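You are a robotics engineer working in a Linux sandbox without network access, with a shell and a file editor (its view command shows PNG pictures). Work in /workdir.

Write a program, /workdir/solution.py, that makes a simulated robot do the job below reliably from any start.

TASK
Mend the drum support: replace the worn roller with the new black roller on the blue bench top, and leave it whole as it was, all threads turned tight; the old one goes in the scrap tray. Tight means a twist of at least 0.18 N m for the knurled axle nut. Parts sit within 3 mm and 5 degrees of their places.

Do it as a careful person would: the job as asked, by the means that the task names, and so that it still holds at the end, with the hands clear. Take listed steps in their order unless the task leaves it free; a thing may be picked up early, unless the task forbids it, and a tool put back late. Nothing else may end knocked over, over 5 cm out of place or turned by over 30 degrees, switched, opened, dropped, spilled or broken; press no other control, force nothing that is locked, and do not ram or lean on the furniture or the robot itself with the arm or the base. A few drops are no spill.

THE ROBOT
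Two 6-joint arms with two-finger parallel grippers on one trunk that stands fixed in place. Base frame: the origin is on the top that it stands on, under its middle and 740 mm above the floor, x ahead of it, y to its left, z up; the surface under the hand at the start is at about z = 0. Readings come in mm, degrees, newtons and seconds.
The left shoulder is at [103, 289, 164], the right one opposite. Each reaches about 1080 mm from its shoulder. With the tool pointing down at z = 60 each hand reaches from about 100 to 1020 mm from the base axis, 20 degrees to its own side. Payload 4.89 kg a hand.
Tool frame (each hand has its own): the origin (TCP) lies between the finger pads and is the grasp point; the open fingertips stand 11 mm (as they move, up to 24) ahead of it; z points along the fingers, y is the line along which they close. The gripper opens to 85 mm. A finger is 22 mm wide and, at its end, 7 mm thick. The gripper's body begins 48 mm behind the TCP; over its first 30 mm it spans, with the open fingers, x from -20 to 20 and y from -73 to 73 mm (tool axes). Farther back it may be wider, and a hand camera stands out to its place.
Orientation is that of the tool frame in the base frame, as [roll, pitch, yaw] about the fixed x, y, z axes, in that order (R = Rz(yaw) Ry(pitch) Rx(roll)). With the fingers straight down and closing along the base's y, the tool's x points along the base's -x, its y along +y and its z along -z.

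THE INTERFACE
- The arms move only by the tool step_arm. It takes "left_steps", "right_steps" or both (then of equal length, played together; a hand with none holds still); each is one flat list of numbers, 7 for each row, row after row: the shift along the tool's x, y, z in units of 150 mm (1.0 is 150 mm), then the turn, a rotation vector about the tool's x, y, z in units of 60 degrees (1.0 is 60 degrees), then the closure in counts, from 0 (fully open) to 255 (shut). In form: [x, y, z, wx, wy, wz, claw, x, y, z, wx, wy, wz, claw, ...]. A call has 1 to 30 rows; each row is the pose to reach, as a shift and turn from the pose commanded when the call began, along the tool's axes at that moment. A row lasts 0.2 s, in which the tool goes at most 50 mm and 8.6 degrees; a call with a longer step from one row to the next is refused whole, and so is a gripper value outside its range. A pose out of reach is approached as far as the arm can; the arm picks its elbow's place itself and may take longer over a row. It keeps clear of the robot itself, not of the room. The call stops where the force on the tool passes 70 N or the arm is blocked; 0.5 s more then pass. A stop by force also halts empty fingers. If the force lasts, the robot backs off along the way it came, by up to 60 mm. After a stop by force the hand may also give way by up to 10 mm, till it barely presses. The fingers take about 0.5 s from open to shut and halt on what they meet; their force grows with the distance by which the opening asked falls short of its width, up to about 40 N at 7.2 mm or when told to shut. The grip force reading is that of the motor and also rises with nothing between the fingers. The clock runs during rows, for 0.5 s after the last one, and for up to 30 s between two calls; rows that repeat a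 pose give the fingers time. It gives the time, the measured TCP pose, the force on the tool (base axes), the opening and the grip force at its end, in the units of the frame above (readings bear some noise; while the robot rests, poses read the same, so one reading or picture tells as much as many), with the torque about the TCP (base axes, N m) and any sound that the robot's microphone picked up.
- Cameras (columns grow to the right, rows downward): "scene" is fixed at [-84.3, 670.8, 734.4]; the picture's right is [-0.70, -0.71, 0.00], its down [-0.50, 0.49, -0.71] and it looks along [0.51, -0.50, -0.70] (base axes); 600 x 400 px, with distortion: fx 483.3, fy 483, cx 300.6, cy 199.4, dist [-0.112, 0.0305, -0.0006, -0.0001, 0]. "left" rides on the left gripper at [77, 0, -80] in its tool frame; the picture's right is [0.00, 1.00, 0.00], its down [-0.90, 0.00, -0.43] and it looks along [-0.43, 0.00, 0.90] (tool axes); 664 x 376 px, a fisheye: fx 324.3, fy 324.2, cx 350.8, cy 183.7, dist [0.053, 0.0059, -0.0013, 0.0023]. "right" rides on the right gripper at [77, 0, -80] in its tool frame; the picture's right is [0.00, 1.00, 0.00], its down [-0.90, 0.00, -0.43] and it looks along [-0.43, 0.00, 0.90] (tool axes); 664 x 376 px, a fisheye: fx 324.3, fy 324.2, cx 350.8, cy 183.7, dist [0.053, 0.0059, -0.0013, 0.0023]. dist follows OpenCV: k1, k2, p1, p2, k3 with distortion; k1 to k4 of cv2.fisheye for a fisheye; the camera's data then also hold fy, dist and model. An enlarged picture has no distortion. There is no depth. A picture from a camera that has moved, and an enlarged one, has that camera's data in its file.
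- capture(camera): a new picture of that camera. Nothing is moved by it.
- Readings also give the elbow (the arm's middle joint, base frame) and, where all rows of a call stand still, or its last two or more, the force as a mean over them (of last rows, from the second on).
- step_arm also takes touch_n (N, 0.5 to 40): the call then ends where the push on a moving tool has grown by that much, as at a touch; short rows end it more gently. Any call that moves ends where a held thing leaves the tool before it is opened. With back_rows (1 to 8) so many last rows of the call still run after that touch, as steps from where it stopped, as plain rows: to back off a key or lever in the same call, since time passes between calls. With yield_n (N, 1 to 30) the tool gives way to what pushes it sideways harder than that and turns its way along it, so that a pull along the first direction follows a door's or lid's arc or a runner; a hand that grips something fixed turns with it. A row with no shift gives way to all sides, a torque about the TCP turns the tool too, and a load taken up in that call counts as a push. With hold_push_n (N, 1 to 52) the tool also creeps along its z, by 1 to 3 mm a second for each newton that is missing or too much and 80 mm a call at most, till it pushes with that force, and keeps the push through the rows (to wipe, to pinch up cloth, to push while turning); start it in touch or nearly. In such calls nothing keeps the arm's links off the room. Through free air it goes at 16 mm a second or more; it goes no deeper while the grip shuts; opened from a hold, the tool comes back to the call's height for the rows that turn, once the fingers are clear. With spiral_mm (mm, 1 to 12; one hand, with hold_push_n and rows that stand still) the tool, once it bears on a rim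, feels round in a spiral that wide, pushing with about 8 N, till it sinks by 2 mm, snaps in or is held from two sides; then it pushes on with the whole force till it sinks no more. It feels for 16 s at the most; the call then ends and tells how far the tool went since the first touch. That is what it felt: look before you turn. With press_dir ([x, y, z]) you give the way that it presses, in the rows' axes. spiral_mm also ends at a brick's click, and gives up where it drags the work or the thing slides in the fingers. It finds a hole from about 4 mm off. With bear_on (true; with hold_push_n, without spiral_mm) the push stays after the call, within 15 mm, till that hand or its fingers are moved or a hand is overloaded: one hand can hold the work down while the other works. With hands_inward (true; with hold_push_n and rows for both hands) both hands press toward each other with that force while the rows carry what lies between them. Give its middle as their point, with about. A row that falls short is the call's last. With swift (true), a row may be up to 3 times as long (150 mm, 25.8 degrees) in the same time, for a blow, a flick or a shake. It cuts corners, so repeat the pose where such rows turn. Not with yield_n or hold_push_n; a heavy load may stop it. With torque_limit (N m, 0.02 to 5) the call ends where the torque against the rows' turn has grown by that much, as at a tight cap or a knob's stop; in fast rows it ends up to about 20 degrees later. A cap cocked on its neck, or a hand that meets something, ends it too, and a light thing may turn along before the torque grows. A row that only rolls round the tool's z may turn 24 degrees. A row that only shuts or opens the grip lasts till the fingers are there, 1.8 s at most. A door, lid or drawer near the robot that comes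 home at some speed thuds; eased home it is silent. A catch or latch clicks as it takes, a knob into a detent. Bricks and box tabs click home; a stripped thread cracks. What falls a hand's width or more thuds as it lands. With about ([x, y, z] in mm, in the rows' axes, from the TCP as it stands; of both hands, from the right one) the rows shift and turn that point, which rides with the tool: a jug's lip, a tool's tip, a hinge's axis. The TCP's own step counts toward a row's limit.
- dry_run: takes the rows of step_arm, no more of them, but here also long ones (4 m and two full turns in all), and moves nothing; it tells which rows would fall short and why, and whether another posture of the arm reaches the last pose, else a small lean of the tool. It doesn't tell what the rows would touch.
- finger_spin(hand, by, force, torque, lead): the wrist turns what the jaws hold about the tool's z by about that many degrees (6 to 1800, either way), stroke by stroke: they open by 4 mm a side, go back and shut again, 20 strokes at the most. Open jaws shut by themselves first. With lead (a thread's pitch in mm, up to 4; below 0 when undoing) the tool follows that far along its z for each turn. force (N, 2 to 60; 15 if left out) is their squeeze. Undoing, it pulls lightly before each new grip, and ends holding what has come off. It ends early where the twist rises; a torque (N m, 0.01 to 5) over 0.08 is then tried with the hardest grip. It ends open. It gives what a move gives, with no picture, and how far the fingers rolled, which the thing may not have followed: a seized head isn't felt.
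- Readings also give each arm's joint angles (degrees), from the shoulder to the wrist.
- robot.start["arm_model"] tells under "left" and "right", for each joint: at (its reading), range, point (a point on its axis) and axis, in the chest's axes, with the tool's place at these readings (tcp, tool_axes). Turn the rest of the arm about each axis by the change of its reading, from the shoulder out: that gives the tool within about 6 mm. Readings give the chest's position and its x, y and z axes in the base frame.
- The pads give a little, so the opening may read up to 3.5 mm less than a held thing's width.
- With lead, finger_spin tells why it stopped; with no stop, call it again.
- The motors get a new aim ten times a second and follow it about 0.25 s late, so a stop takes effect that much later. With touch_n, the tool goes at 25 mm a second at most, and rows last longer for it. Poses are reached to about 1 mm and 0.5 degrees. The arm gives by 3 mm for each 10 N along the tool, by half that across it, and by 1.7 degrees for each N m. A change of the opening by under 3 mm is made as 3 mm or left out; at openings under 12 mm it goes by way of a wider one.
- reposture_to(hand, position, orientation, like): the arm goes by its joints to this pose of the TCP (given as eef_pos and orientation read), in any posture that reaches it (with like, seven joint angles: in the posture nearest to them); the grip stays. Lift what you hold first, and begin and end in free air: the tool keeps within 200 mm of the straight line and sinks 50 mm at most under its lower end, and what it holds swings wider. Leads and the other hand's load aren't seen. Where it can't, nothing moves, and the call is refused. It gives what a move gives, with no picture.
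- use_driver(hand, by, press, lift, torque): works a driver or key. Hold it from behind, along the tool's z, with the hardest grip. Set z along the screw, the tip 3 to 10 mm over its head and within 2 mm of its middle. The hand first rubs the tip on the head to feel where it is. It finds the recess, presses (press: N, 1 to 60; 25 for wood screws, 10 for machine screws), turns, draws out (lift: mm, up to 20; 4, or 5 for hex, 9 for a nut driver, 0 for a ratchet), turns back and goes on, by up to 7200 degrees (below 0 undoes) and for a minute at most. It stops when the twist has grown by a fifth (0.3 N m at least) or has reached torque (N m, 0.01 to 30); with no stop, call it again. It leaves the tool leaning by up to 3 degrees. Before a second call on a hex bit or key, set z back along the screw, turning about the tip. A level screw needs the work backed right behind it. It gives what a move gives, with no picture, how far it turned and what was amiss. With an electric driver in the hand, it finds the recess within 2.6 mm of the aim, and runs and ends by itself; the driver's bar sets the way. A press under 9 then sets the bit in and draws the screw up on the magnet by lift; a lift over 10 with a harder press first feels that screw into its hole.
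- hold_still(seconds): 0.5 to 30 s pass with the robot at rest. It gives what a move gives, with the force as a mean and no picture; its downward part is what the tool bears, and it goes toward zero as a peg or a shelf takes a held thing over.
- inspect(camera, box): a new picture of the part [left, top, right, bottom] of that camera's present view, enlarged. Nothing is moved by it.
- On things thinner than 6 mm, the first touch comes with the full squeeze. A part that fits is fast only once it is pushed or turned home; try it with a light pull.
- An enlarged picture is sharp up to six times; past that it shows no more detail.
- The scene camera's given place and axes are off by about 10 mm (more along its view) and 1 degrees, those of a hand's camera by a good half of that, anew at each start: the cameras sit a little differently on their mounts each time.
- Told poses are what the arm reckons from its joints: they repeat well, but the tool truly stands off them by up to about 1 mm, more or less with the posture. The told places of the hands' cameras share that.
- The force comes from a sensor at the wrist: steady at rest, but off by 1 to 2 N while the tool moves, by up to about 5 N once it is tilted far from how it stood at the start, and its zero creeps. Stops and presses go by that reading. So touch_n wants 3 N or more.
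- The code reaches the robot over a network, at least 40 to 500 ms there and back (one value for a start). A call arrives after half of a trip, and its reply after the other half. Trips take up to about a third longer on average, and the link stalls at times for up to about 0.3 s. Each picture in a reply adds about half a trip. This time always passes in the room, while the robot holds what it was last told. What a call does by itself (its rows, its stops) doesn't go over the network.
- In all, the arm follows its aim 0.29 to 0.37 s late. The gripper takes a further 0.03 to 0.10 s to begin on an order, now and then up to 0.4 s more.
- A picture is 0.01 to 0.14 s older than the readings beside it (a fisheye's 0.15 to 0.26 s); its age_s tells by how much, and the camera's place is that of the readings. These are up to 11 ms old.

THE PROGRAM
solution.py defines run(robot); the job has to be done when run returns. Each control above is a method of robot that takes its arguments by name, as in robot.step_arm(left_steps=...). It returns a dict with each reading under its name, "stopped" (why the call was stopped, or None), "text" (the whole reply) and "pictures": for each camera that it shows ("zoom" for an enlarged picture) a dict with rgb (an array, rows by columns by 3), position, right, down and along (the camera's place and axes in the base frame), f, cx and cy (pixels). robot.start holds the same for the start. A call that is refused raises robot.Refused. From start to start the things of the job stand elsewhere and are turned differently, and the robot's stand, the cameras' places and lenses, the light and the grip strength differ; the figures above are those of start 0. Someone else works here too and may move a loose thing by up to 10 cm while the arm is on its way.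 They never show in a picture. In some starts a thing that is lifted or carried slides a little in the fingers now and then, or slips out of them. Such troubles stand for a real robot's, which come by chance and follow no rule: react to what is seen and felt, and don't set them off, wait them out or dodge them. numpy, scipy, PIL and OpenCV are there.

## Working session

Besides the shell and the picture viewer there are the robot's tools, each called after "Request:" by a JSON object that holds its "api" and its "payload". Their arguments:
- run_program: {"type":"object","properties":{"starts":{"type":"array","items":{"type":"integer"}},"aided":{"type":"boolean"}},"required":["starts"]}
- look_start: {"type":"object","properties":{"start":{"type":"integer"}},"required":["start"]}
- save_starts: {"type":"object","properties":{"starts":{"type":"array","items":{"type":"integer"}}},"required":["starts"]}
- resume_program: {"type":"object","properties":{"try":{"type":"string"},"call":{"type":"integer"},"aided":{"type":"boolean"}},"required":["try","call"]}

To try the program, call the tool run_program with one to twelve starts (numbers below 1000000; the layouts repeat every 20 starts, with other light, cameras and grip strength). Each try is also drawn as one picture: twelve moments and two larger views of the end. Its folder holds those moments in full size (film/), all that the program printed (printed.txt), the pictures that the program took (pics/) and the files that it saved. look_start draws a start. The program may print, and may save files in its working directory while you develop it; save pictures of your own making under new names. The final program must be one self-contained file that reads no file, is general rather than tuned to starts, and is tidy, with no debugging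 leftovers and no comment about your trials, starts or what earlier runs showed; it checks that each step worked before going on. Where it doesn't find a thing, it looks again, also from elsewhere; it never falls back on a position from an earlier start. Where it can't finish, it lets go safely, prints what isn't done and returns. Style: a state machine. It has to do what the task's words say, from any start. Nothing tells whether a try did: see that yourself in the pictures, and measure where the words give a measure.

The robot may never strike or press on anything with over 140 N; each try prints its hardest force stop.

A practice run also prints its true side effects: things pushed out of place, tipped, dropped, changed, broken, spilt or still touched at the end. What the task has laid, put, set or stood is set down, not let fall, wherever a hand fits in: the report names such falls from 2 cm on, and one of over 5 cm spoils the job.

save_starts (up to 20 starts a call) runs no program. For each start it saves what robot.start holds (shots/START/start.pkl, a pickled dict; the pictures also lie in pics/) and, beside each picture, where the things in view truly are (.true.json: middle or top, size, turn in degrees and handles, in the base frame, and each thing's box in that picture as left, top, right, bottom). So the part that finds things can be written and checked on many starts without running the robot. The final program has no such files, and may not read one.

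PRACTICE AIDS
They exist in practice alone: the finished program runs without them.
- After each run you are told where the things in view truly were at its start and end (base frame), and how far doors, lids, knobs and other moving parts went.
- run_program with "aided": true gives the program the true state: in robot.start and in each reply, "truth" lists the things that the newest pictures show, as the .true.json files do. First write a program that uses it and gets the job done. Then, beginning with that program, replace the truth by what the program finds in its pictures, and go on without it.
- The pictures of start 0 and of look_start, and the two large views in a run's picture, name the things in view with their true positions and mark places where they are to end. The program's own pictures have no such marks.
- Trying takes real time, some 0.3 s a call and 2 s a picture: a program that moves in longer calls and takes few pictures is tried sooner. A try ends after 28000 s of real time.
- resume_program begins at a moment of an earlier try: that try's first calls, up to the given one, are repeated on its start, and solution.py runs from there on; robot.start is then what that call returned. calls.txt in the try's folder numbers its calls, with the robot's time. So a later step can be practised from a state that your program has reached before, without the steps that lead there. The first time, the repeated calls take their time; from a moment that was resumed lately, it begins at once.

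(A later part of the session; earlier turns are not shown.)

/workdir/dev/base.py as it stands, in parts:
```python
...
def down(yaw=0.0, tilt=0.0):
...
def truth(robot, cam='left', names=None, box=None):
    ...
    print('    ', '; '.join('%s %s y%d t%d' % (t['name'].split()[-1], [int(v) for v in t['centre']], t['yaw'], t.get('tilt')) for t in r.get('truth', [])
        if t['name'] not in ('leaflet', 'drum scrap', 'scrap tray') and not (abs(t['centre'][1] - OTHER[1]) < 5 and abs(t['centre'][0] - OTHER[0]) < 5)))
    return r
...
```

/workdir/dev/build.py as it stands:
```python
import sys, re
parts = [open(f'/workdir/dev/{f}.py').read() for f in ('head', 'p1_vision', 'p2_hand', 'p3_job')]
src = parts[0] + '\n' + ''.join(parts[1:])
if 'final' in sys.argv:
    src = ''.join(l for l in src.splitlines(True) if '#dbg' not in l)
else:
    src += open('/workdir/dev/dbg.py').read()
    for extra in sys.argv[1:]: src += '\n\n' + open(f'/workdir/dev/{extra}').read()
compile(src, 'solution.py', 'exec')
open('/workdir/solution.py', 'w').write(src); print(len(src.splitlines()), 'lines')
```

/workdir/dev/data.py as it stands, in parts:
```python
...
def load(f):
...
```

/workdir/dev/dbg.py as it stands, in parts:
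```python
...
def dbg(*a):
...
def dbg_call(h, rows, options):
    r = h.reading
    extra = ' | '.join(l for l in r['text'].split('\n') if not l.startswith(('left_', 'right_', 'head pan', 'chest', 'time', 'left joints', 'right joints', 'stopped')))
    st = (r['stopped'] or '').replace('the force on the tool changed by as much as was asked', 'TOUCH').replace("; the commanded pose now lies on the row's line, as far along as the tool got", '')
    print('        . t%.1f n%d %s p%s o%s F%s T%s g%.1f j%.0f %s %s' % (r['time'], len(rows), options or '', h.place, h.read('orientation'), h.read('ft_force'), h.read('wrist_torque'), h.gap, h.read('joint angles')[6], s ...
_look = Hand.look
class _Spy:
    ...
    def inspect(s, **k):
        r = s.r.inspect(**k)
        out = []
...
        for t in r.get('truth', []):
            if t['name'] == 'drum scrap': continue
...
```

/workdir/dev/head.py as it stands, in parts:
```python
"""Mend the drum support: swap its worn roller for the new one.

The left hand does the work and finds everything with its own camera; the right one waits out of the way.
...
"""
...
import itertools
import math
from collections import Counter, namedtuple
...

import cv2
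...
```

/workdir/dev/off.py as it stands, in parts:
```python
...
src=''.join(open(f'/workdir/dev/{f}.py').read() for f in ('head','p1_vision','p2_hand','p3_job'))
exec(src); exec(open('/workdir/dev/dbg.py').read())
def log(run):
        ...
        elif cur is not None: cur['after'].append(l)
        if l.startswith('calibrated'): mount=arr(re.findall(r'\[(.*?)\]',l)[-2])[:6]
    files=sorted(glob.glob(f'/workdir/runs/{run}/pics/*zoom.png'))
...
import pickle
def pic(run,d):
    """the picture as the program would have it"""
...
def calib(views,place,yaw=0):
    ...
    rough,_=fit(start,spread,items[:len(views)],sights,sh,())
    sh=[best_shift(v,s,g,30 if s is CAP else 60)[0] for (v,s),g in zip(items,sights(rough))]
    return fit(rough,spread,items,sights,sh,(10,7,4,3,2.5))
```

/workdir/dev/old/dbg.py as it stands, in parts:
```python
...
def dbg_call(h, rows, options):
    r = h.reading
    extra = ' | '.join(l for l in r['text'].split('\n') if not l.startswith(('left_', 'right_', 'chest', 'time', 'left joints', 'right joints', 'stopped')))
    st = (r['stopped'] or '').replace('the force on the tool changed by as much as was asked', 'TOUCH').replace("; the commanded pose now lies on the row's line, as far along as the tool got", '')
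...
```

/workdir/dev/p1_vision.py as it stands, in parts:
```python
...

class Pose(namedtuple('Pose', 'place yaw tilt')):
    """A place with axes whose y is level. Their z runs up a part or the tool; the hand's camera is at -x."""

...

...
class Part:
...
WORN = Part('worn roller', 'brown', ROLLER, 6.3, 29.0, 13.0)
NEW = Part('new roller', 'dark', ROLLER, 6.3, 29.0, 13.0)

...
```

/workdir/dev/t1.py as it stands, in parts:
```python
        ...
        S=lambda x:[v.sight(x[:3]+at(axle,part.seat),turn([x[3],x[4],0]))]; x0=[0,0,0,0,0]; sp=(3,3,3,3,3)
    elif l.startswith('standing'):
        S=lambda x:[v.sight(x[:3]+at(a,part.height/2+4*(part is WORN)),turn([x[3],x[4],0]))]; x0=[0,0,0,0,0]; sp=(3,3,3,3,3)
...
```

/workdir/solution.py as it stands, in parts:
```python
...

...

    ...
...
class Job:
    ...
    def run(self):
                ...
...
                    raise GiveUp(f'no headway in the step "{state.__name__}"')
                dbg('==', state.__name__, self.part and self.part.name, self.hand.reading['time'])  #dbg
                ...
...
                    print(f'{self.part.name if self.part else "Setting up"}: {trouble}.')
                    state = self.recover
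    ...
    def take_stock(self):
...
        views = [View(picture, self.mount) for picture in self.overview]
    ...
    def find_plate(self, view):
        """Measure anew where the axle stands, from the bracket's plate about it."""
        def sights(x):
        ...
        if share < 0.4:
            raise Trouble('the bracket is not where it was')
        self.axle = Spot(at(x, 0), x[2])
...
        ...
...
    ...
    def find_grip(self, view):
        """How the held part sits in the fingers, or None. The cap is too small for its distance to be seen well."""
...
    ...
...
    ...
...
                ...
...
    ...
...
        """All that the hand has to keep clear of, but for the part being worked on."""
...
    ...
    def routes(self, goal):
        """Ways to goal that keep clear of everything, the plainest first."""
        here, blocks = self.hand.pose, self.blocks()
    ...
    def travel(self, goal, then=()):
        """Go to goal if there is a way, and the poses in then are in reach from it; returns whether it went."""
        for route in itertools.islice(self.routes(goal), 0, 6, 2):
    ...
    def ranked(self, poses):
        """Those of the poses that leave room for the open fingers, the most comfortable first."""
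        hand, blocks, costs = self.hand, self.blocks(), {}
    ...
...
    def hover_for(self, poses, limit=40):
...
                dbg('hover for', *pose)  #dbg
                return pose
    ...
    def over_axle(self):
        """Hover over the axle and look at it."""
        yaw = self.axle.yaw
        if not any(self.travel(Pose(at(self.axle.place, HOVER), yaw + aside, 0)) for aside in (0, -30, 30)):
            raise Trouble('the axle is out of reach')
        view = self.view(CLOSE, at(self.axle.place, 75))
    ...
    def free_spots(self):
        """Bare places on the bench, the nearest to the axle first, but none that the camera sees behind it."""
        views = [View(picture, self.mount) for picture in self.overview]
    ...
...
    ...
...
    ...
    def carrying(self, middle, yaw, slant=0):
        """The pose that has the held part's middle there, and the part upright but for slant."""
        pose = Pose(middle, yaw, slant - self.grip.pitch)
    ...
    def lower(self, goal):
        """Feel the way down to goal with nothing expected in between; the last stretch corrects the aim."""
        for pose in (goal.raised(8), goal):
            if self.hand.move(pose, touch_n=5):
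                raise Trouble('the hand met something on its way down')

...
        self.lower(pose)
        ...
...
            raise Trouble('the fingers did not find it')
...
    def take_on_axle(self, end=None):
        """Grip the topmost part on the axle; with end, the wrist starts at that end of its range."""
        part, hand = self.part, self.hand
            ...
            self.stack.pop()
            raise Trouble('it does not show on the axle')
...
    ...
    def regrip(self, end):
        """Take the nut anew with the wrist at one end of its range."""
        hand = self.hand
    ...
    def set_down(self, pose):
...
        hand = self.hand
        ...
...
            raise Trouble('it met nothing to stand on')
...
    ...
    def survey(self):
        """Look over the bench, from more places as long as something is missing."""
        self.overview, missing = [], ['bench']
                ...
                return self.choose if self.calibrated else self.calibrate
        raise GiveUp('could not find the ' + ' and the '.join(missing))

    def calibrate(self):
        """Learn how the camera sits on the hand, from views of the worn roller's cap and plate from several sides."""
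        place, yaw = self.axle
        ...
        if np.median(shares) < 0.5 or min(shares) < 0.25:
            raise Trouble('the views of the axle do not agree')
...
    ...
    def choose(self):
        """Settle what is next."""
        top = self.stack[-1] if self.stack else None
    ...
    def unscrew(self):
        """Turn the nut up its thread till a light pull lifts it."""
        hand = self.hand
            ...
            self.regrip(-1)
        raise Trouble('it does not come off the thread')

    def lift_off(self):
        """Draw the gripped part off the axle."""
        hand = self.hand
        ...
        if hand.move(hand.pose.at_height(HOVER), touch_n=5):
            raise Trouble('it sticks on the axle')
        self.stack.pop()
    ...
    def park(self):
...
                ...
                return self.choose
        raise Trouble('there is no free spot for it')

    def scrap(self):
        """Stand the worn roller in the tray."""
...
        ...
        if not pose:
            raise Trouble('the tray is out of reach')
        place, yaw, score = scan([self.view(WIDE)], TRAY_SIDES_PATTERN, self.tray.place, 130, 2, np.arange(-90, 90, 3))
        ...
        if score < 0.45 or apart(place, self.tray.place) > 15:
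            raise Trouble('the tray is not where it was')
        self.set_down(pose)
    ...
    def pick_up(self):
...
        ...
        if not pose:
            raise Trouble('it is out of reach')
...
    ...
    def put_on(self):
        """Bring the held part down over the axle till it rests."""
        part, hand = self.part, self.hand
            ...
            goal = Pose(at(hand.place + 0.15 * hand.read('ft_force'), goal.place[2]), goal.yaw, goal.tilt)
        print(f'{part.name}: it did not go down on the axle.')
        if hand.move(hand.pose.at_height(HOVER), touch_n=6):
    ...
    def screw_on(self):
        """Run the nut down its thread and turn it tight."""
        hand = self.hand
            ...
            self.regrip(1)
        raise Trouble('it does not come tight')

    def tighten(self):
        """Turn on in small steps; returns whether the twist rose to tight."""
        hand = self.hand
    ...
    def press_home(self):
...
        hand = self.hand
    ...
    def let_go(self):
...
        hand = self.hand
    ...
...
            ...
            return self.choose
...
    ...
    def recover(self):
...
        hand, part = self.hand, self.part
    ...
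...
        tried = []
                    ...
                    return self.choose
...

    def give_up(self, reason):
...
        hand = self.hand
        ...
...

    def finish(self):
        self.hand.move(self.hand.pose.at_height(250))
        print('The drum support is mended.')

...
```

```bash
cd /workdir/dev; cat > p3_job.py <<'EOF'


# ---------------------------------------------------------------- the job

AXLE_TIP = 80.0
TRAY_FLOOR = 4.0
PITCH, THREAD_TURNS = 1.25, 6.0
STROKE = 2 * Hand.WRIST_RANGE
TIGHT = 0.32            # N m
WIDE, CLOSE = 0.8, 0.43
WAITING = Pose(np.array([300.0, -200.0, 650.0]), 0, 0)
VANTAGES = [Pose(np.array(place, float), yaw, tilt) for place, yaw, tilt in (
    ((350, 190, 380), 0, 12), ((360, -30, 360), 0, 12), ((480, 300, 380), 0, 12), ((470, -170, 340), 0, 0),
    ((330, 330, 330), 0, 20), ((400, 100, 360), -90, 12), ((400, 0, 340), 80, 0), ((560, 50, 400), 0, 25))]
YAWS = range(-240, 181, 15)
STEEPEST = 45           # tilt of the hand over the bench
MENDED = [NEW, RING, NUT, CAP]
MOST_VISITS = 14        # to one state for one part

Spot = namedtuple('Spot', 'place yaw')


class Grip(namedtuple('Grip', 'offset pitch')):
    """A held part's middle and lean, in the hand's axes."""

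    @property
    def plain(self):
        return abs(self.pitch) < 6 and abs(self.offset[0]) < 3.5

    @property
    def slant(self):
        """The most upright of the part's stable leans that the hand can give it over the bench."""
        return math.copysign(90, self.pitch) * math.ceil((abs(self.pitch) - STEEPEST - 1) / 90)


class Job:
    def __init__(self, robot):
        self.hand, self.other = Hand(robot, 'left'), Hand(robot, 'right')
        self.troubles = (Trouble, robot.Refused)
        self.mount, self.calibrated = np.zeros(6), False
        self.overview = []                      # the wide pictures of the last survey
        self.plate = self.axle = self.tray = self.leaflet = None
        self.stack = [WORN, RING, NUT, CAP]     # what is on the axle, from the bottom up
        self.fastened = set()                   # of these, what has been turned tight or pressed home
        self.loose = {}                         # how the parts on the bench rest
        self.scrapped = False
        self.part = None                        # the part being worked on
        self.grip = None                        # how it is held
        self.last_seen = None                   # where to begin looking for it, while it is missing
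        self.visits = Counter()

    def run(self):
        state = self.prepare
        try:
            while state:
                self.visits[state.__name__, self.part] += state != self.choose
                if self.visits[state.__name__, self.part] > MOST_VISITS:
                    raise GiveUp(f'no headway in the step "{state.__name__}"')
                dbg('==', state.__name__, self.part and self.part.name, self.hand.reading['time'])  #dbg
                try:
                    state = state()
                except self.troubles as trouble:
                    print(f'{self.part.name if self.part else "Setting up"}: {trouble}.')
                    state = self.recover
        except GiveUp as reason:
            self.give_up(reason)

    # ------------------------------------------------------------ seeing

    def view(self, half, point=None):
        return View(self.hand.look(half, point), self.mount)

    def take_stock(self):
        """Find the things of the job in the overview; returns the names of those that have never shown."""
        views = [View(picture, self.mount) for picture in self.overview]

        def best(pattern, step, yaws=(0,)):
            return max((scan([view], pattern, (320, 40), 480, step, yaws) for view in views), key=lambda found: found[2])

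        missing = []
        place, yaw, score = best(BRACKET_PATTERN, 4, np.arange(-60, 61, 3))
        dbg('bracket', place, yaw, score)  #dbg
        if score > 0.72:
            ends = {end: place + spin(yaw) @ (0, end * Plate.SPAN / 2, 0) for end in (-1, 1)}
            self.plate = self.plate or Plate(max(ends, key=lambda end: evidence(
                views, 'brown', circle(24, 42, 24, ends[end])[0]).mean()))
            self.axle = Spot(ends[self.plate.end], yaw)
        else:
            missing.append('drum support')
        place, yaw, score = scan(views, LEAFLET_PATTERN, (450, 50), 380, 4, np.arange(-40, 41, 2))
        dbg('leaflet', place, yaw, score)  #dbg
        if score > 0.5:
            self.leaflet = Spot(place, yaw)
        place, yaw, score = best(TRAY_PATTERN, 4, np.arange(-90, 90, 5))
        dbg('tray', place, yaw, score)  #dbg
        if score > (0.55 if self.tray else 0.75):
            self.tray = Spot(place, yaw)
        elif not self.scrapped:
            missing.append('scrap tray')
        if not self.calibrated:
            place, _, score = best(NEW_PATTERN, 3)
            dbg('new roller', place, score)  #dbg
            if score > 0.7:
                self.loose[NEW] = NEW.resting(place)
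            else:
                missing.append(NEW.name)
        return missing

    def find_plate(self, view):
        """Measure anew where the axle stands, from the bracket's plate about it."""
        def sights(x):
            return [view.sight(at(x, 0), spin(x[2]))]

        start = [*self.axle.place[:2], self.axle.yaw]
        shift = best_shift(view, self.plate, sights(start)[0], 60)
        x, (share,) = fit(start, (15, 15, 4), [(view, self.plate)], sights, [shift], (7, 4, 3, 2.5))
        dbg('plate', x, share)  #dbg
        if share < 0.4:
            raise Trouble('the bracket is not where it was')
        self.axle = Spot(at(x, 0), x[2])

    def find_standing(self, rest):
        """Look at the part where it should stand; returns how it does."""
        found, share = refine([self.view(CLOSE, rest.place)], self.part, rest, (8, 8, 0, 0, 0), 50)
        dbg('standing', self.part.name, rest.place, found.place, share)  #dbg
        if share < 0.55:
            raise Trouble('it does not show at its place')
        return Pose(at(found.place, rest.place[2]), 0, 0)

    def find_on_axle(self):
        """Go over the axle and look; returns the height of the part's middle on it, or None."""
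        part, views = self.part, [self.over_axle()]
        rises = np.arange(-2, AXLE_TIP + part.height / 2 + 2 - part.seat)[:, None] * UP
        rough, _ = best_place(views, part, Pose(at(self.axle.place, part.seat), 0, 0), rises)
        found, share = refine(views, part, rough, (0.5, 0.5, 3, 0, 0))
        dbg('on axle', part.name, found.place - at(self.axle.place, part.seat), share)  #dbg
        return found.place[2] if share > 0.55 else None

    def find_grip(self, view):
        """How the held part sits in the fingers, or None. The cap is too small for its distance to be seen well."""
        part, pose = self.part, self.hand.pose
        held = Pose(pose.place + pose.axes @ self.grip.offset, pose.yaw, pose.tilt + self.grip.pitch)
        found, share = refine([view], Pinched(part), held, (6, 1, 0 if part is CAP else 3, 0, 8), 50)
        grip = Grip(pose.axes.T @ (found.place - pose.place), found.slant(pose.yaw) - pose.tilt)
        dbg('grip', part.name, *grip, share, 'was', *self.grip, 'vs axle', (found.place - self.axle.place)[:2])  #dbg
        if part is CAP:
            return grip if share > 0.35 and apart(grip.offset, self.grip.offset) < 1.5 else None
        return grip if share > 0.6 else None

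    def examine(self, place):
        """Look at a place from three sides; returns how the part rests there, or None."""
        self.hand.opening = 85.0
        views, yaws = [], []
        for _ in range(3):
            pose = self.hover_for([Pose(at(place, HOVER), yaw, tilt) for yaw in YAWS for tilt in (0, -20, 20)
                                   if all(abs(wrap(yaw - old)) >= 75 for old in yaws)], 12)
            if pose:
                yaws.append(pose.yaw)
                views.append(self.view(CLOSE, at(place, 10)))
        if len(views) < 2:
            return None
        floors = np.array([at(place[:2] + shift, 0) for shift in lattice(*[np.arange(-45, 46)] * 2)])
        floors[:, 2] = np.max([(block.beside(floors) <= 0) * block.top for block in self.blocks()], 0)
        dbg_keep(self, views, place, floors)  #dbg
        rest, share = locate(views, self.part, floors[floors[:, 2] < 45])
        dbg('located', rest, share)  #dbg
        if share < 0.55 or apart(rest.place, place) > 35:
            return None
        tilt = self.part.folded(rest.tilt)
        yaw, tilt = rest.yaw + 180 * (tilt < 0), abs(tilt)
        if abs(tilt - 90 * round(tilt / 90)) < 8:
            tilt = 90 * round(tilt / 90)
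        floor = rest.place[2] - self.part.lowest(tilt)
        return self.part.resting(rest.place, floor * (floor > 2.5), yaw, tilt)

    def leads(self):
        """Places where the missing part may be, the likeliest first; the hand goes round to look for more."""
        def doubt(place):
            ray = np.linspace(view.eye, place, 80)
            known = any(block.distance(ray).min() < 0 for block in self.blocks() if block.radius or block.slope)
            return apart(place, self.last_seen) + 1000 * known

        yield self.last_seen
        if apart(self.last_seen, self.axle.place) < 200:
            yield self.axle.place
        for vantage in [Pose(at(self.last_seen + (60, 0, 0), 330), 0, 12)] + VANTAGES:
            if self.travel(vantage):
                view = self.view(WIDE)
                dbg('patches', *['%.0f,%.0f:%.0f' % (*p[:2], doubt(p)) for p in sorted(view.patches(self.part), key=doubt)[:8]])  #dbg
                yield from [place for place in sorted(view.patches(self.part), key=doubt)[:3] if doubt(place) < 1000]

    # ------------------------------------------------------------ finding the way

    def blocks(self):
        """All that the hand has to keep clear of, but for the part being worked on."""
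        blocks = [Block(rest.place, rest.place[2] + part.lowest(rest.tilt), part.radius + 3 * (rest.tilt > 0))
                  for part, rest in self.loose.items() if part is not self.part]
        if self.leaflet:
            place, yaw = self.leaflet
            blocks += [Block(place + spin(yaw) @ (75, 0, 0), 135, half=(79, 214), yaw=yaw, slope=1.73),
                       Block(place + spin(yaw) @ (175, 0, 0), 267, half=(22, 214), yaw=yaw)]
        if self.tray:
            place, yaw = self.tray
            blocks.append(Block(place, TRAY_FLOOR, half=(68, 53), yaw=yaw))
            for middle, half in (((68, 0), (3, 55)), ((0, 53), (70, 3))):
                blocks += [Block(place + side * spin(yaw) @ at(middle, 0), 29, half=half, yaw=yaw) for side in (-1, 1)]
        if self.axle:
            place, yaw = self.axle
            span = spin(yaw) @ (0, -self.plate.end * Plate.SPAN, 0)
            blocks += [Block(place + span / 2, Plate.TOP, half=(Plate.HALF, 140), yaw=yaw),
                       Block(place + span / 2 + spin(yaw) @ (36, 0, 0), 20, half=(3, 140), yaw=yaw)]
            for axle, stack in ((place, self.stack), (place + span, MENDED)):
                blocks += [Block(axle, AXLE_TIP, 6)] + [Block(axle, part.seat + part.height / 2, part.radius) for part in stack]
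        return blocks

    def routes(self, goal):
        """Ways to goal that keep clear of everything, the plainest first."""
        here, blocks = self.hand.pose, self.blocks()
        for rise in (0, 70, 140, 210):
            z = max(here.place[2], goal.place[2], HOVER - 2) + rise
            a, b = here.at_height(z), goal.at_height(z)
            ways = [[a, b], [a, Pose(a.place, b.yaw, b.tilt), b], [a, Pose(b.place, a.yaw, a.tilt), b]]
            if rise == 0 and here.place[2] > HOVER - 5:
                ways[0] = []
            for way in ways:
                stops = [here] + way + [goal]
                legs = [(p, q) for p, q in zip(stops, stops[1:]) if len(p.toward(q, 3, 1)) > 1 or q is goal]
                poses = [pose for p, q in legs for pose in p.toward(q, 25, 15) if pose.place[2] > HOVER - 5]
                if self.hand.clearance(poses + [goal], max(self.hand.opening, self.hand.gap), blocks) > 10:
                    yield [q for _, q in legs]

    def travel(self, goal, then=()):
        """Go to goal if there is a way, and the poses in then are in reach from it; returns whether it went."""
        for route in itertools.islice(self.routes(goal), 0, 6, 2):
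            if self.hand.reaches(route + list(then)):
                for pose in route:
                    self.hand.move(pose)
                return True
        return False

    def ranked(self, poses):
        """Those of the poses that leave room for the open fingers, the most comfortable first."""
        hand, blocks, costs = self.hand, self.blocks(), {}
        for k, pose in enumerate(poses):
            wrist = hand.arm(pose)[0]
            if abs(pose.yaw - hand.swing(wrist)) < hand.WRIST_RANGE and apart(wrist, hand.foot) > 250:
                way = [pose, pose.raised(15), pose.raised(40), pose.at_height(HOVER)]
                room = hand.clearance(way, self.part.opening, blocks)
                cramped = 12 * max(0, 14 - room) + 3 * max(0, 275 - apart(wrist, hand.foot))
                if room > 2:
                    costs[k] = abs(pose.yaw) / 2 + cramped + 3 * abs(pose.tilt) + 150 * (abs(pose.tilt) > 5)
        return [poses[k] for k in sorted(costs, key=costs.get)]

    def in_reach(self, poses, limit):
        """The best of the poses, as far as they have room and are in reach."""
        return (pose for pose in self.ranked(poses)[:limit] if self.hand.reaches([pose.at_height(250), pose]))

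    def hover_for(self, poses, limit=40):
        """Go to hover over the best of the poses that can be had, and return it; None if there is none."""
        for pose in self.in_reach(poses, limit):
            if self.travel(pose.at_height(HOVER), [pose]):
                dbg('hover for', *pose)  #dbg
                return pose
        return None

    def over_axle(self):
        """Hover over the axle and look at it."""
        yaw = self.axle.yaw
        if not any(self.travel(Pose(at(self.axle.place, HOVER), yaw + aside, 0)) for aside in (0, -30, 30)):
            raise Trouble('the axle is out of reach')
        view = self.view(CLOSE, at(self.axle.place, 75))
        self.find_plate(view)
        return view

    def free_spots(self):
        """Bare places on the bench, the nearest to the axle first, but none that the camera sees behind it."""
        views = [View(picture, self.mount) for picture in self.overview]
        shifts = lattice(*[np.arange(-300, 301, 20)] * 2)
        shifts = shifts[(shifts[:, 0] < 0) | (np.abs(shifts[:, 1]) > 70)]
        spots = np.array([self.axle.place + spin(self.axle.yaw) @ at(shift, 0) for shift in shifts])
        spots = spots[np.min([block.beside(spots) for block in self.blocks()], 0) > self.part.radius + 38]
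        for spot in sorted(spots, key=lambda spot: apart(spot, self.axle.place)):
            bare = evidence(views, 'blue', np.vstack([circle(radius, 0, 12, spot)[0] for radius in (15, 40)])).mean()
            if bare > 0.8 and apart(spot, self.hand.foot) > 280 and apart(spot, (0, 0)) > 160:
                yield spot

    # ------------------------------------------------------------ taking hold and letting go

    def grip_on(self, rest, pose):
        """The grip that a hand at pose gets on the resting part."""
        return Grip(pose.axes.T @ (rest.place - pose.place), self.part.folded(rest.slant(pose.yaw) - pose.tilt))

    def holding(self, rest, yaw, tilt, aside=0):
        """The pose that takes the resting part, with the fingers off its floor both now and when it is set down."""
        part, pose = self.part, Pose(rest.place, yaw, tilt)
        grip, own = self.grip_on(rest, pose), hull(2 * part.radius)
        offset = np.array([aside, 0, 5 * (rest.tilt > 20) - part.depth])
        for up, least in ((lean(-tilt) @ UP, 1.5 - part.lowest(rest.tilt)),
                          (lean(grip.pitch - grip.slant) @ UP, -0.5 - part.lowest(grip.slant))):
            offset -= up * max(0, least - ((own - offset) @ up).min())
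        return pose.shifted(-pose.axes @ offset)

    def grasps(self, rest):
        """Two lists of poses that take the resting part: those that set it most upright, then any that move it."""
        tilts = [0, -15, 15, -25, 25, -35, 35] + [-STEEPEST, STEEPEST] * (rest.tilt > 0)
        yaws = rest.yaw + np.arange(-360, 361, 180) if 20 < rest.tilt < 160 else YAWS
        ways = list(itertools.product(yaws, tilts))
        slants = [abs(self.grip_on(rest, Pose(rest.place, *way)).slant) for way in ways]
        yield [self.holding(rest, *way) for way, slant in zip(ways, slants) if slant == min(slants)]
        if rest.tilt == 90:
            ways += [(yaw + 90, 0) for yaw in yaws]
        yield [self.holding(rest, *way, aside) for way in ways if abs(way[1]) < 20 for aside in (0, -5.5, 5.5)]

    def carrying(self, middle, yaw, slant=0):
        """The pose that has the held part's middle there, and the part upright but for slant."""
        pose = Pose(middle, yaw, slant - self.grip.pitch)
        return pose.shifted(-pose.axes @ self.grip.offset)

    def lower(self, goal):
        """Feel the way down to goal with nothing expected in between; the last stretch corrects the aim."""
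        for pose in (goal.raised(8), goal):
            if self.hand.move(pose, touch_n=5):
                raise Trouble('the hand met something on its way down')

    def take(self, pose, rest):
        """Go down round the resting part and grip it."""
        self.lower(pose)
        by_its_ends = abs(pose.axes[:, 1] @ rest.axes[:, 2]) > 0.7
        if not self.hand.grip(self.part.height if by_its_ends else 2 * self.part.radius):
            raise Trouble('the fingers did not find it')
        self.grip = self.grip_on(rest, Pose(self.hand.place, pose.yaw, pose.tilt))

    def take_on_axle(self, end=None):
        """Grip the topmost part on the axle; with end, the wrist starts at that end of its range."""
        part, hand = self.part, self.hand
        hand.opening = part.opening
        height = self.find_on_axle()
        if height is None:
            self.stack.pop()
            raise Trouble('it does not show on the axle')
        rest = Pose(at(self.axle.place, part.seat if abs(height - part.seat) < 1 else height), 0, 0)
        if end:
            hand.roll(hand.swing(hand.place) + end * hand.WRIST_RANGE - hand.pose.yaw)
        self.take(Pose(rest.place + part.depth * UP, hand.pose.yaw, 0), rest)

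    def regrip(self, end):
        """Take the nut anew with the wrist at one end of its range."""
        hand = self.hand
        hand.open(NUT.opening)
        hand.roll(hand.swing(hand.place) + end * hand.WRIST_RANGE - hand.pose.yaw)
        if not hand.grip(2 * NUT.radius):
            raise Trouble('the fingers did not find it')

    def set_down(self, pose):
        """Lower the held part till it stands, let go and rise; returns whether it stood just at pose."""
        hand = self.hand
        if hand.move(pose.raised(24), touch_n=5):
            raise Trouble('the hand met something on its way down')
        if not hand.move(pose.raised(-6), 1.5, touch_n=3):
            raise Trouble('it met nothing to stand on')
        dbg('set down', hand.place - pose.place)  #dbg
        early = hand.place[2] - pose.place[2]
        hand.open(self.part.opening)
        hand.move(hand.pose.at_height(HOVER), 25)
        return abs(early) < 3

    # ------------------------------------------------------------ states: getting ready

    def prepare(self):
        for hand in (self.other, self.hand):
            hand.move(Pose(at(hand.place, 400), 0, 0))
        self.other.move(WAITING)
        return self.survey

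    def survey(self):
        """Look over the bench, from more places as long as something is missing."""
        self.overview, missing = [], ['bench']
        for vantage in VANTAGES:
            if self.travel(vantage):
                self.overview.append(self.hand.look(WIDE))
                missing = self.take_stock() if len(self.overview) > 1 else missing
            if not missing:
                return self.choose if self.calibrated else self.calibrate
        raise GiveUp('could not find the ' + ' and the '.join(missing))

    def calibrate(self):
        """Learn how the camera sits on the hand, from views of the worn roller's cap and plate from several sides."""
        place, yaw = self.axle
        views = []
        for pose in [Pose(at(place + spin(yaw) @ (0, -45, 0), 215), yaw, 0)] + [
                Pose(at(place, HOVER), yaw + aside, 0) for aside in (-100, 70, 0)]:
            if self.travel(pose):
                views.append(self.view(CLOSE, at(place, 60)))
        if len(views) < 3:
            raise Trouble('the axle is out of reach')
        items = [(view, shape) for shape in (CAP, self.plate) for view in views]

        def sights(x):
            return [view.sight(at(x[6:8], CAP.seat * (shape is CAP)), spin(x[8]), x[:6]) for view, shape in items]

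        start, spread = [*self.mount, *place[:2], yaw], (6, 6, 6, 0.7, 0.7, 0.7, 15, 15, 4)
        caps = [scan([view], SEATED_CAP_PATTERN, place, 45, 1)[0] for view in views]
        shifts = [view.pixel(at(cap, 84)) - view.pixel(at(place, 84)) for view, cap in zip(views, caps)]
        rough, _ = fit(start, spread, items[:len(views)], sights, shifts, ())
        shifts = [best_shift(view, shape, sight, 30 if shape is CAP else 60)
                  for (view, shape), sight in zip(items, sights(rough))]
        x, shares = fit(rough, spread, items, sights, shifts)
        dbg('calibrated', rough, x, np.array(shares))  #dbg
        if np.median(shares) < 0.5 or min(shares) < 0.25:
            raise Trouble('the views of the axle do not agree')
        self.mount = x[:6]
        self.take_stock()
        self.axle, self.calibrated = Spot(at(x[6:8], 0), x[8]), True
        return self.choose

    def choose(self):
        """Settle what is next."""
        top = self.stack[-1] if self.stack else None
        wanted = MENDED[len(self.stack):][:1] if self.scrapped else [WORN]
        if self.last_seen is not None:
            return self.search
        if self.hand.width:
            if self.part not in wanted or not self.grip.plain:
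                return self.park
            return self.scrap if self.part is WORN else self.put_on
        rest = self.loose.get(self.part)
        if rest and (rest.tilt or rest.place[2] > self.part.height / 2):
            return self.pick_up
        if self.stack != MENDED[:len(self.stack)]:
            self.part = top
            return self.unscrew if top is NUT else self.take_off
        if top in (NUT, CAP) and top not in self.fastened:
            self.part = top
            return self.screw_on if top is NUT else self.press_home
        if not wanted:
            return self.finish
        self.part = wanted[0]
        return self.pick_up

    # ------------------------------------------------------------ states: taking apart

    def take_off(self):
        self.take_on_axle()
        return self.lift_off

    def unscrew(self):
        """Turn the nut up its thread till a light pull lifts it."""
        hand = self.hand
        self.take_on_axle(-1)
        for _ in range(12):
            hand.roll(STROKE, PITCH * STROKE / 360)
            if hand.place[2] - NUT.depth > NUT.seat + PITCH * (THREAD_TURNS - 0.5):
                held = hand.pose
                if not hand.move(held.raised(5), 1, touch_n=3):
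                    return self.lift_off
                hand.move(held)
            self.regrip(-1)
        raise Trouble('it does not come off the thread')

    def lift_off(self):
        """Draw the gripped part off the axle."""
        hand = self.hand
        hand.move(hand.pose.raised(8), 1.5, touch_n=20)
        if hand.move(hand.pose.at_height(HOVER), touch_n=5):
            raise Trouble('it sticks on the axle')
        self.stack.pop()
        return self.choose

    def park(self):
        """Set the held part on a free spot, upright if the grip allows, else so that it can be turned from there."""
        part, slant = self.part, self.grip.slant
        for spot in itertools.islice(self.free_spots(), 30):
            middle = at(spot, part.lowest(slant))
            yaws = YAWS
            if slant:
                next_grasps = [self.holding(Pose(middle, yaw, slant), yaw, math.copysign(STEEPEST, slant)) for yaw in YAWS]
                yaws = [pose.yaw for pose in self.in_reach(next_grasps, 8)]
            pose = self.hover_for([self.carrying(middle, yaw, slant) for yaw in yaws], 3)
            if pose:
                if self.set_down(pose) and abs(self.grip.pitch) < 40:
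                    self.loose[part] = part.resting(spot)
                else:
                    self.last_seen = spot
                return self.choose
        raise Trouble('there is no free spot for it')

    def scrap(self):
        """Stand the worn roller in the tray."""
        pose = self.hover_for([self.carrying(at(self.tray.place, TRAY_FLOOR + WORN.lowest(slant)), yaw, slant)
                               for yaw in YAWS for slant in (0, -12, 12, -22, 22)], 60)
        if not pose:
            raise Trouble('the tray is out of reach')
        place, yaw, score = scan([self.view(WIDE)], TRAY_SIDES_PATTERN, self.tray.place, 130, 2, np.arange(-90, 90, 3))
        dbg('tray', place, yaw, score)  #dbg
        if score < 0.45 or apart(place, self.tray.place) > 15:
            raise Trouble('the tray is not where it was')
        self.set_down(pose)
        self.find_standing(WORN.resting(self.tray.place, TRAY_FLOOR))
        self.part, self.scrapped = None, True
        return self.choose

    # ------------------------------------------------------------ states: putting together

    def pick_up(self):
        """Take the part from where it rests."""
        part, hand, rest = self.part, self.hand, self.loose[self.part]
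        hand.opening = part.opening
        pose = next(filter(None, map(self.hover_for, self.grasps(rest))), None)
        if not pose and part is WORN and apart(rest.place, self.tray.place) < 55:
            del self.loose[part]
            self.part, self.scrapped = None, True
            return self.choose
        if not pose:
            raise Trouble('it is out of reach')
        if not rest.tilt:
            self.loose[part] = self.find_standing(rest)
        shift = self.loose[part].place - rest.place
        if np.linalg.norm(shift) > 8:
            return self.pick_up
        self.take(pose.shifted(shift), self.loose[part])
        del self.loose[part]
        hand.move(hand.pose.at_height(HOVER), 20)
        return self.choose

    def put_on(self):
        """Bring the held part down over the axle till it rests."""
        part, hand = self.part, self.hand
        grip = self.find_grip(self.over_axle())
        self.grip = grip or self.grip
        if not grip or not grip.plain:
            return self.park
        yaw, attempt = hand.pose.yaw, self.visits['put_on', part]
        aim = self.axle.place + (attempt > 3) * spin(90 * attempt + yaw) @ (1.2, 0, 0)
        seated = self.carrying(at(aim, part.seat + {NUT: PITCH * THREAD_TURNS, CAP: 3}.get(part, 0)), yaw)
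        self.lower(self.carrying(at(aim, AXLE_TIP + part.height / 2 + 3), yaw))
        goal = seated.raised(-6)
        for push in (4, 6, 8, 8):
            before = hand.place[2]
            touched = hand.move(goal, 2, touch_n=push)
            dbg('put on', touched, hand.place - seated.place)  #dbg
            if not touched:
                break
            if hand.place[2] - seated.place[2] < 2.5:
                self.stack.append(part)
                return self.press_home if part is CAP else self.let_go
            if push > 6 and before - hand.place[2] < 1:
                break
            goal = Pose(at(hand.place + 0.15 * hand.read('ft_force'), goal.place[2]), goal.yaw, goal.tilt)
        print(f'{part.name}: it did not go down on the axle.')
        if hand.move(hand.pose.at_height(HOVER), touch_n=6):
            self.stack.append(part)
            raise Trouble('it sticks on the axle')
        return self.put_on if attempt % 2 else self.park

    def screw_on(self):
        """Run the nut down its thread and turn it tight."""
        hand = self.hand
        self.take_on_axle(1)
        for _ in range(12):
            if hand.roll(-STROKE, -PITCH * STROKE / 360, torque_limit=0.1) and self.tighten():
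                self.fastened.add(NUT)
                return self.let_go
            self.regrip(1)
        raise Trouble('it does not come tight')

    def tighten(self):
        """Turn on in small steps; returns whether the twist rose to tight."""
        hand = self.hand
        if hand.pose.yaw - hand.swing(hand.place) < 60 - hand.WRIST_RANGE:
            self.regrip(1)
        for _ in range(14):
            hand.roll(-4)
            if hand.read('wrist_torque')[2] > TIGHT:
                return True
        return False

    def press_home(self):
        """Push the cap down, harder each time, till it snaps on or will go no farther."""
        hand = self.hand
        if not hand.width:
            self.take_on_axle()
        bottom = self.carrying(at(self.axle.place, CAP.seat), 0).place[2] - 10
        for push in (10, 17, 25):
            hand.move(hand.pose.at_height(bottom), 1, touch_n=push)
            dbg('press', push, hand.place[2] - bottom - 10)  #dbg
            if 'snap' in hand.reading['text']:
                break
        self.fastened.add(CAP)
        return self.let_go

    def let_go(self):
        """Leave the part on the axle."""
        hand = self.hand
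        hand.open(self.part.opening)
        hand.move(hand.pose.at_height(HOVER), 25)
        hand.roll(self.axle.yaw - hand.pose.yaw)
        return self.check

    def check(self):
        """See that the part sits at its place on the axle; if not, it has to come off again."""
        part = self.part
        if part is NUT and NUT not in self.fastened:
            return self.choose
        height = self.find_on_axle()
        if height is not None and abs(height - part.seat) < 2:
            return self.choose
        print(f'{part.name}: it does not sit at its place.')
        self.fastened.discard(part)
        return self.unscrew if part is NUT else self.take_off

    # ------------------------------------------------------------ states: trouble and the end

    def recover(self):
        """Get the hand free, note whether the part is now missing, and look over the bench again."""
        hand, part = self.hand, self.part
        if part in self.stack or not hand.width:
            hand.open(max(hand.gap, part.opening if part else 0))
        if part and not hand.width and part not in self.stack and self.last_seen is None:
            self.last_seen = at(self.loose.pop(part, hand).place, 0)
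        if hand.place[2] < HOVER:
            hand.move(hand.pose.at_height(HOVER), touch_n=10)
        return self.survey

    def search(self):
        """Follow up one lead after the other till the missing part is found."""
        tried = []
        for place in self.leads():
            if all(apart(place, old) > 22 for old in tried):
                tried.append(place)
                if apart(place, self.axle.place) < 30 and self.find_on_axle() is not None:
                    self.stack.append(self.part)
                    self.last_seen = None
                    return self.check
                rest = self.examine(place)
                if rest:
                    self.loose[self.part], self.last_seen = rest, None
                    return self.choose
        raise GiveUp(f'could not find the {self.part.name}')

    def give_up(self, reason):
        """Set down what is held, get clear and say what is not done."""
        hand = self.hand
        for step in (lambda: hand.width and self.part not in self.stack and self.park(),
                     lambda: hand.width and hand.move(hand.pose.at_height(10), 2, touch_n=3),
                     lambda: hand.open(min(hand.gap + 14, 85)),
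                     lambda: hand.move(hand.pose.at_height(max(hand.place[2], HOVER)), touch_n=10)):
            with contextlib.suppress(*self.troubles):
                step()
        mounted = self.stack if self.scrapped else []
        undone = [f'the {part.name} is not fitted' for part in MENDED
                  if part not in mounted or part in {NUT, CAP} - self.fastened]
        undone += ['the worn roller is not in the scrap tray'] * (not self.scrapped)
        print(f'Gave up: {reason}. Not done: {", ".join(undone) or "the last check"}.')

    def finish(self):
        self.hand.move(self.hand.pose.at_height(250))
        print('The drum support is mended.')


def run(robot):
    Job(robot).run()
EOF
sed -i 's/^import itertools/import contextlib\nimport itertools/' head.py
cat >> dbg.py <<'EOF'
import pickle as _pickle
_kept = []
_truth = {}
def dbg_keep(job, views, place, floors):
    _kept.append(dict(part=job.part.name, place=place, floors=floors.astype('f4'), mount=job.mount, pictures=_pictures[-len(views):], truth=dict(_truth), time=job.hand.reading['time']))
    _pickle.dump(_kept, open('kept.pkl', 'wb'))
_pictures = []
def _look2(self, half, point=None):
    p = _look(self, half, point)
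    _pictures.append(dict({k: v for k, v in p.items() if k != 'rgb'}, index=len(_pictures)))
    _pickle.dump(_pictures, open('pictures.pkl', 'wb'))
    return p
Hand.look = _look2
EOF
python - <<'EOF'
s=open('/workdir/dev/dbg.py').read()
s=s.replace("        out = []\n","        out = []\n        _truth.clear(); _truth['things'] = r.get('truth', [])\n").replace("'head pan'","'head pan'").replace("('left_', 'right_', 'chest',","('left_', 'right_', 'head pan', 'chest',")
open('/workdir/dev/dbg.py','w').write(s)
EOF
cat > drill.py <<'EOF'
# practice only: lets carried parts fall, tumbling, to exercise the recovery
_play = Hand.play
_drill = dict(left=4, busy=False, rng=None, last=-99)
def _play2(self, rows, **options):
    before = self.pose
    r = _play(self, rows, **options)
    d = _drill
    d['rng'] = d['rng'] or np.random.default_rng(int(abs(self.robot.start['left_eef_pos'][0] * 1000)) + SEED)
    rng = d['rng']
    if self.width and not d['busy'] and d['left'] and self.place[2] > 130 and abs(self.pose.tilt) < 10 and self.reading['time'] > d['last'] + 20 and rng.random() < (0.5 if self.width < 20 else 0.22):
        d['busy'] = True; d['left'] -= 1
        here = self.pose
        k = rng.random()
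        drop = Pose(at(here.place + k * (before.place - here.place) + rng.normal(0, 10, 3), 145), here.yaw, rng.choice([0, 25, 40, 55]))
        dbg('!! drill drop', self.width, *drop)
        try:
            if self.reaches([drop]):
                self.move(drop)
            self.open(self.gap + 20); self.opening = 0; self.move(Pose(self.place, here.yaw, 0))
        finally:
            d['busy'] = False; d['last'] = self.reading['time']
        raise Trouble('(drill) it was let fall')
    return r
Hand.play = _play2
SEED = 0
EOF
python build.py drill.py
```

```text
1357 lines
```

```bash
cd /workdir/dev; sed -i 's/^\(# ---* the hand and the room that it needs\)$/\1\n/' p2_hand.py; python - <<'EOF'
s=open('off.py').read()
a=s.index('def pic(run,d):'); b=s.index('def calib')
s=s[:a]+'''_st=pickle.load(open('/workdir/shots/0/start.pkl','rb')); _j=_st['pictures']['left']
E0=camera_axes(_j).T@(np.array(_j['position'])-_st['left_eef_pos'])
def pic(run,d):
    p=load(d['file']); p['position']=d['p']+camera_axes(p)@E0
    return p
def kept(run):
    files=sorted(glob.glob(f'/workdir/runs/{run}/pics/*zoom.png'))
    out=pickle.load(open(f'/workdir/runs/{run}/kept.pkl','rb'))
    for k in out:
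        k['views']=[View(dict(p,rgb=cv2.imread(files[p['index']])[:,:,::-1].copy()),k['mount']) for p in k['pictures']]
        k['part']=PARTS[k['part']]; k['run']=run
    return out
PARTS={p.name:p for p in (CAP,NUT,RING,WORN,NEW)}
'''+s[b:]
s=s.replace("30 if s is CAP else 60)[0] for","30 if s is CAP else 60) for")
s=s.replace("exec(src); exec(open('/workdir/dev/dbg.py').read())","exec(open('/workdir/dev/head.py').read()); exec(src); exec(open('/workdir/dev/dbg.py').read())")
open('off.py','w').write(s)
EOF
cat > t_false.py <<'EOF'
from off import *
import off, collections
res=collections.defaultdict(list)
for s in (41,42,43,44,47,52,53,59):
    run=f'016_start{s}'; lg,_=log(run)
    cal=[d for d in lg if d['state'].startswith('calibrate')]
    pl=[l for l in open(f'/workdir/runs/{run}/log.txt') if 'calibrated' in l][0]; xx=np.array(re.findall(r'\[(.*?)\]',pl)[1].split(),float)
    x,q=calib([View(pic(run,d),np.zeros(6)) for d in cal],at(xx[6:8],0)); mount=x[:6]
    for d in lg:
        st=d['state'].split(); pls=[l for l in d['after'] if l.startswith('plate')]
        if not pls: continue
        v=View(pic(run,d),mount); p0=np.array(re.findall(r'\[(.*?)\]',pls[0])[0].split(),float)
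        sg=lambda x:[v.sight(at(x,0),spin(x[2]))]
        p0,_=fit(p0,(15,15,4),[(v,Plate())],sg); part=PARTS[' '.join(st[1:3])]
        def on(part):
            rises=np.arange(-2,AXLE_TIP+part.height/2+2-part.seat)[:,None]*UP
            rough,_=best_place([v],part,Pose(at(p0,part.seat),0,0),rises)
            f,sh=refine([v],part,rough,(.5,.5,3,0,0)); return sh,f.place[2]-part.seat
        if st[0] in('take_off','unscrew','let_go','screw_on'):
            res['true',part.name].append(on(part)[0]); res['dz',part.name].append(on(part)[1])
            nxt={WORN:RING,NEW:RING,RING:NUT,NUT:CAP}.get(part)
            if nxt and st[0]!='screw_on': res['false',nxt.name].append(on(nxt)[0])
        elif st[0] in('lift_off','put_on'):
            if part in(WORN,NEW): res['false','roller'].append(on(part)[0])
            R=Rotation.from_euler('xyz',d['o'],degrees=True).as_matrix()@Hand.FLIP
            held=Pose(d['p']-R@(0,0,part.depth),heading(R[:,1])-90,0)
            if 't180' in d['truth'] or (s==52 and st[0]=='put_on') or (s in(41,43) and part is NUT and st[0]=='put_on'): key='odd grip'
            else: key='grip'
            res[key,part.name].append(refine([v],Pinched(part),held,(6,1,0 if part is CAP else 3,0,8),50)[1])
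for k in sorted(res): print(k,len(res[k]),'%.2f %.2f %.2f'%(min(res[k]),np.median(res[k]),max(res[k])))
EOF
python t_false.py
```

```text
('dz', 'fluff cap') 13 -0.53 0.18 0.43
('dz', 'keeper ring') 15 -0.55 -0.12 0.44
('dz', 'knurled nut') 18 -0.58 -0.12 7.52
('dz', 'new roller') 7 -0.87 -0.50 -0.15
('dz', 'worn roller') 8 -1.02 -0.45 -0.20
('false', 'fluff cap') 13 0.07 0.12 0.16
('false', 'keeper ring') 15 0.19 0.25 0.30
('false', 'knurled nut') 15 0.22 0.28 0.32
('false', 'roller') 21 0.10 0.17 0.31
('grip', 'fluff cap') 13 0.47 0.52 0.68
('grip', 'keeper ring') 15 0.99 1.00 1.00
('grip', 'knurled nut') 13 0.86 0.93 0.98
('grip', 'new roller') 7 0.89 0.94 0.97
('grip', 'worn roller') 8 0.86 0.92 0.96
('odd grip', 'knurled nut') 16 0.59 0.60 0.62
('odd grip', 'new roller') 6 0.29 0.31 0.34
('true', 'fluff cap') 13 0.68 0.72 0.74
('true', 'keeper ring') 15 0.79 0.86 0.89
('true', 'knurled nut') 18 0.76 0.86 0.93
('true', 'new roller') 7 0.91 0.96 0.96
('true', 'worn roller') 8 0.91 0.92 0.92
```

```bash
cd /workdir/dev; python - <<'EOF'
s=open('p3_job.py').read()
s=s.replace("return found.place[2] if share > 0.55 else None","return found.place[2] if share > 0.5 else None")
s=s.replace("return grip if share > 0.6 else None","return grip if share > 0.7 else None")
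s=s.replace("if self.set_down(pose) and abs(self.grip.pitch) < 40:","if self.set_down(pose) and abs(self.grip.pitch) < 40 and not self.visits['put_on', part]:")
open('p3_job.py','w').write(s)
EOF
python build.py drill.py; cat > t_plan.py <<'EOF'
from off import *
import time
class R:
    Refused=ValueError
    start=pickle.load(open('/workdir/shots/3/start.pkl','rb'))
    def dry_run(s,**k): return {'text':''}
j=Job(R()); j.plate=Plate(); j.axle=Spot(np.array([302.,50,0]),0); j.leaflet=Spot(np.array([374.,74,0]),-2); j.tray=Spot(np.array([433.,-287,0]),-64)
print(j.hand.arm(Pose(np.array([430,-284,55.]),0,0))[[0,4,-1]], [round(j.hand.clearance([Pose(np.array([430,-284,z]),0,0)],70,j.blocks()[:2]),1) for z in (90,70,55,43)])
for part,tilt in ((CAP,0),(CAP,90),(CAP,180),(NUT,0),(NUT,90),(NUT,180),(NUT,166),(RING,0),(RING,90),(RING,14),(NEW,0),(NEW,90)):
    j.part=part; rest=part.resting((230,150),0,20,tilt); t=time.time()
    g=list(j.grasps(rest)); r=j.ranked(g[0]); p=r[0]; gr=j.grip_on(rest,p); j.grip=gr
    q=j.carrying(at((200,200),part.lowest(gr.slant)),0,gr.slant); own=hull(2*part.radius)
    print(part.name,tilt,len(g[0]),len(r),len(g[1]),'yaw',p.yaw,'tilt',p.tilt,gr.offset,round(gr.pitch),gr.slant,'low %.1f %.1f'%((p.place+own@p.axes.T)[:,2].min(),(q.place+own@q.axes.T)[:,2].min()),'%.1fs'%(time.time()-t))
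EOF
python t_plan.py
```

```text
1358 lines
[[ 430.   -284.    297.  ]
 [ 463.33 -132.57  297.  ]
 [ 252.13  163.72  443.33]] [np.float64(8.6), np.float64(-1.4), np.float64(-15.0), np.float64(-19.0)]
fluff cap 0 203 127 261 yaw 0 tilt 0 [  0.    0.  -17.5] 0 0.0 low 1.9 1.9 0.5s
fluff cap 90 5 2 60 yaw 20 tilt 45 [  1.24   0.   -23.56] 45 0.0 low 1.5 -0.5 0.0s
fluff cap 180 58 22 261 yaw 15 tilt -45 [ -1.59   0.   -23.56] -135 -90.0 low 1.5 -0.5 0.2s
knurled nut 0 203 127 261 yaw 0 tilt 0 [  0.   0. -19.] 0 0.0 low 2.9 2.9 0.5s
knurled nut 90 5 2 60 yaw 20 tilt 45 [ -3.68  -0.   -19.65] 45 0.0 low 1.5 -0.5 0.0s
knurled nut 180 58 25 261 yaw 15 tilt -45 [ -6.08   0.   -20.08] -135 -90.0 low 1.5 0.1 0.2s
knurled nut 166 46 23 261 yaw 0 tilt 35 [  2.79   0.   -17.99] 132 90.0 low 1.5 1.3 0.2s
keeper ring 0 203 125 261 yaw 0 tilt 0 [  0.    0.  -20.5] 0 0.0 low 1.7 1.7 0.5s
keeper ring 90 10 4 60 yaw 20 tilt -45 [  5.87  -0.   -21.37] -45 -0.0 low 2.7 -0.5 0.0s
keeper ring 14 220 126 261 yaw 0 tilt 0 [ -0.06   0.   -20.74] 13 0.0 low 5.7 -0.5 0.5s
new roller 0 203 129 261 yaw 0 tilt 0 [  0.   0. -13.] 0 0.0 low 6.1 6.1 0.5s
new roller 90 10 4 60 yaw 20 tilt -45 [ 1.9 -0.  -9.9] -45 -0.0 low 11.8 -0.5 0.0s
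```

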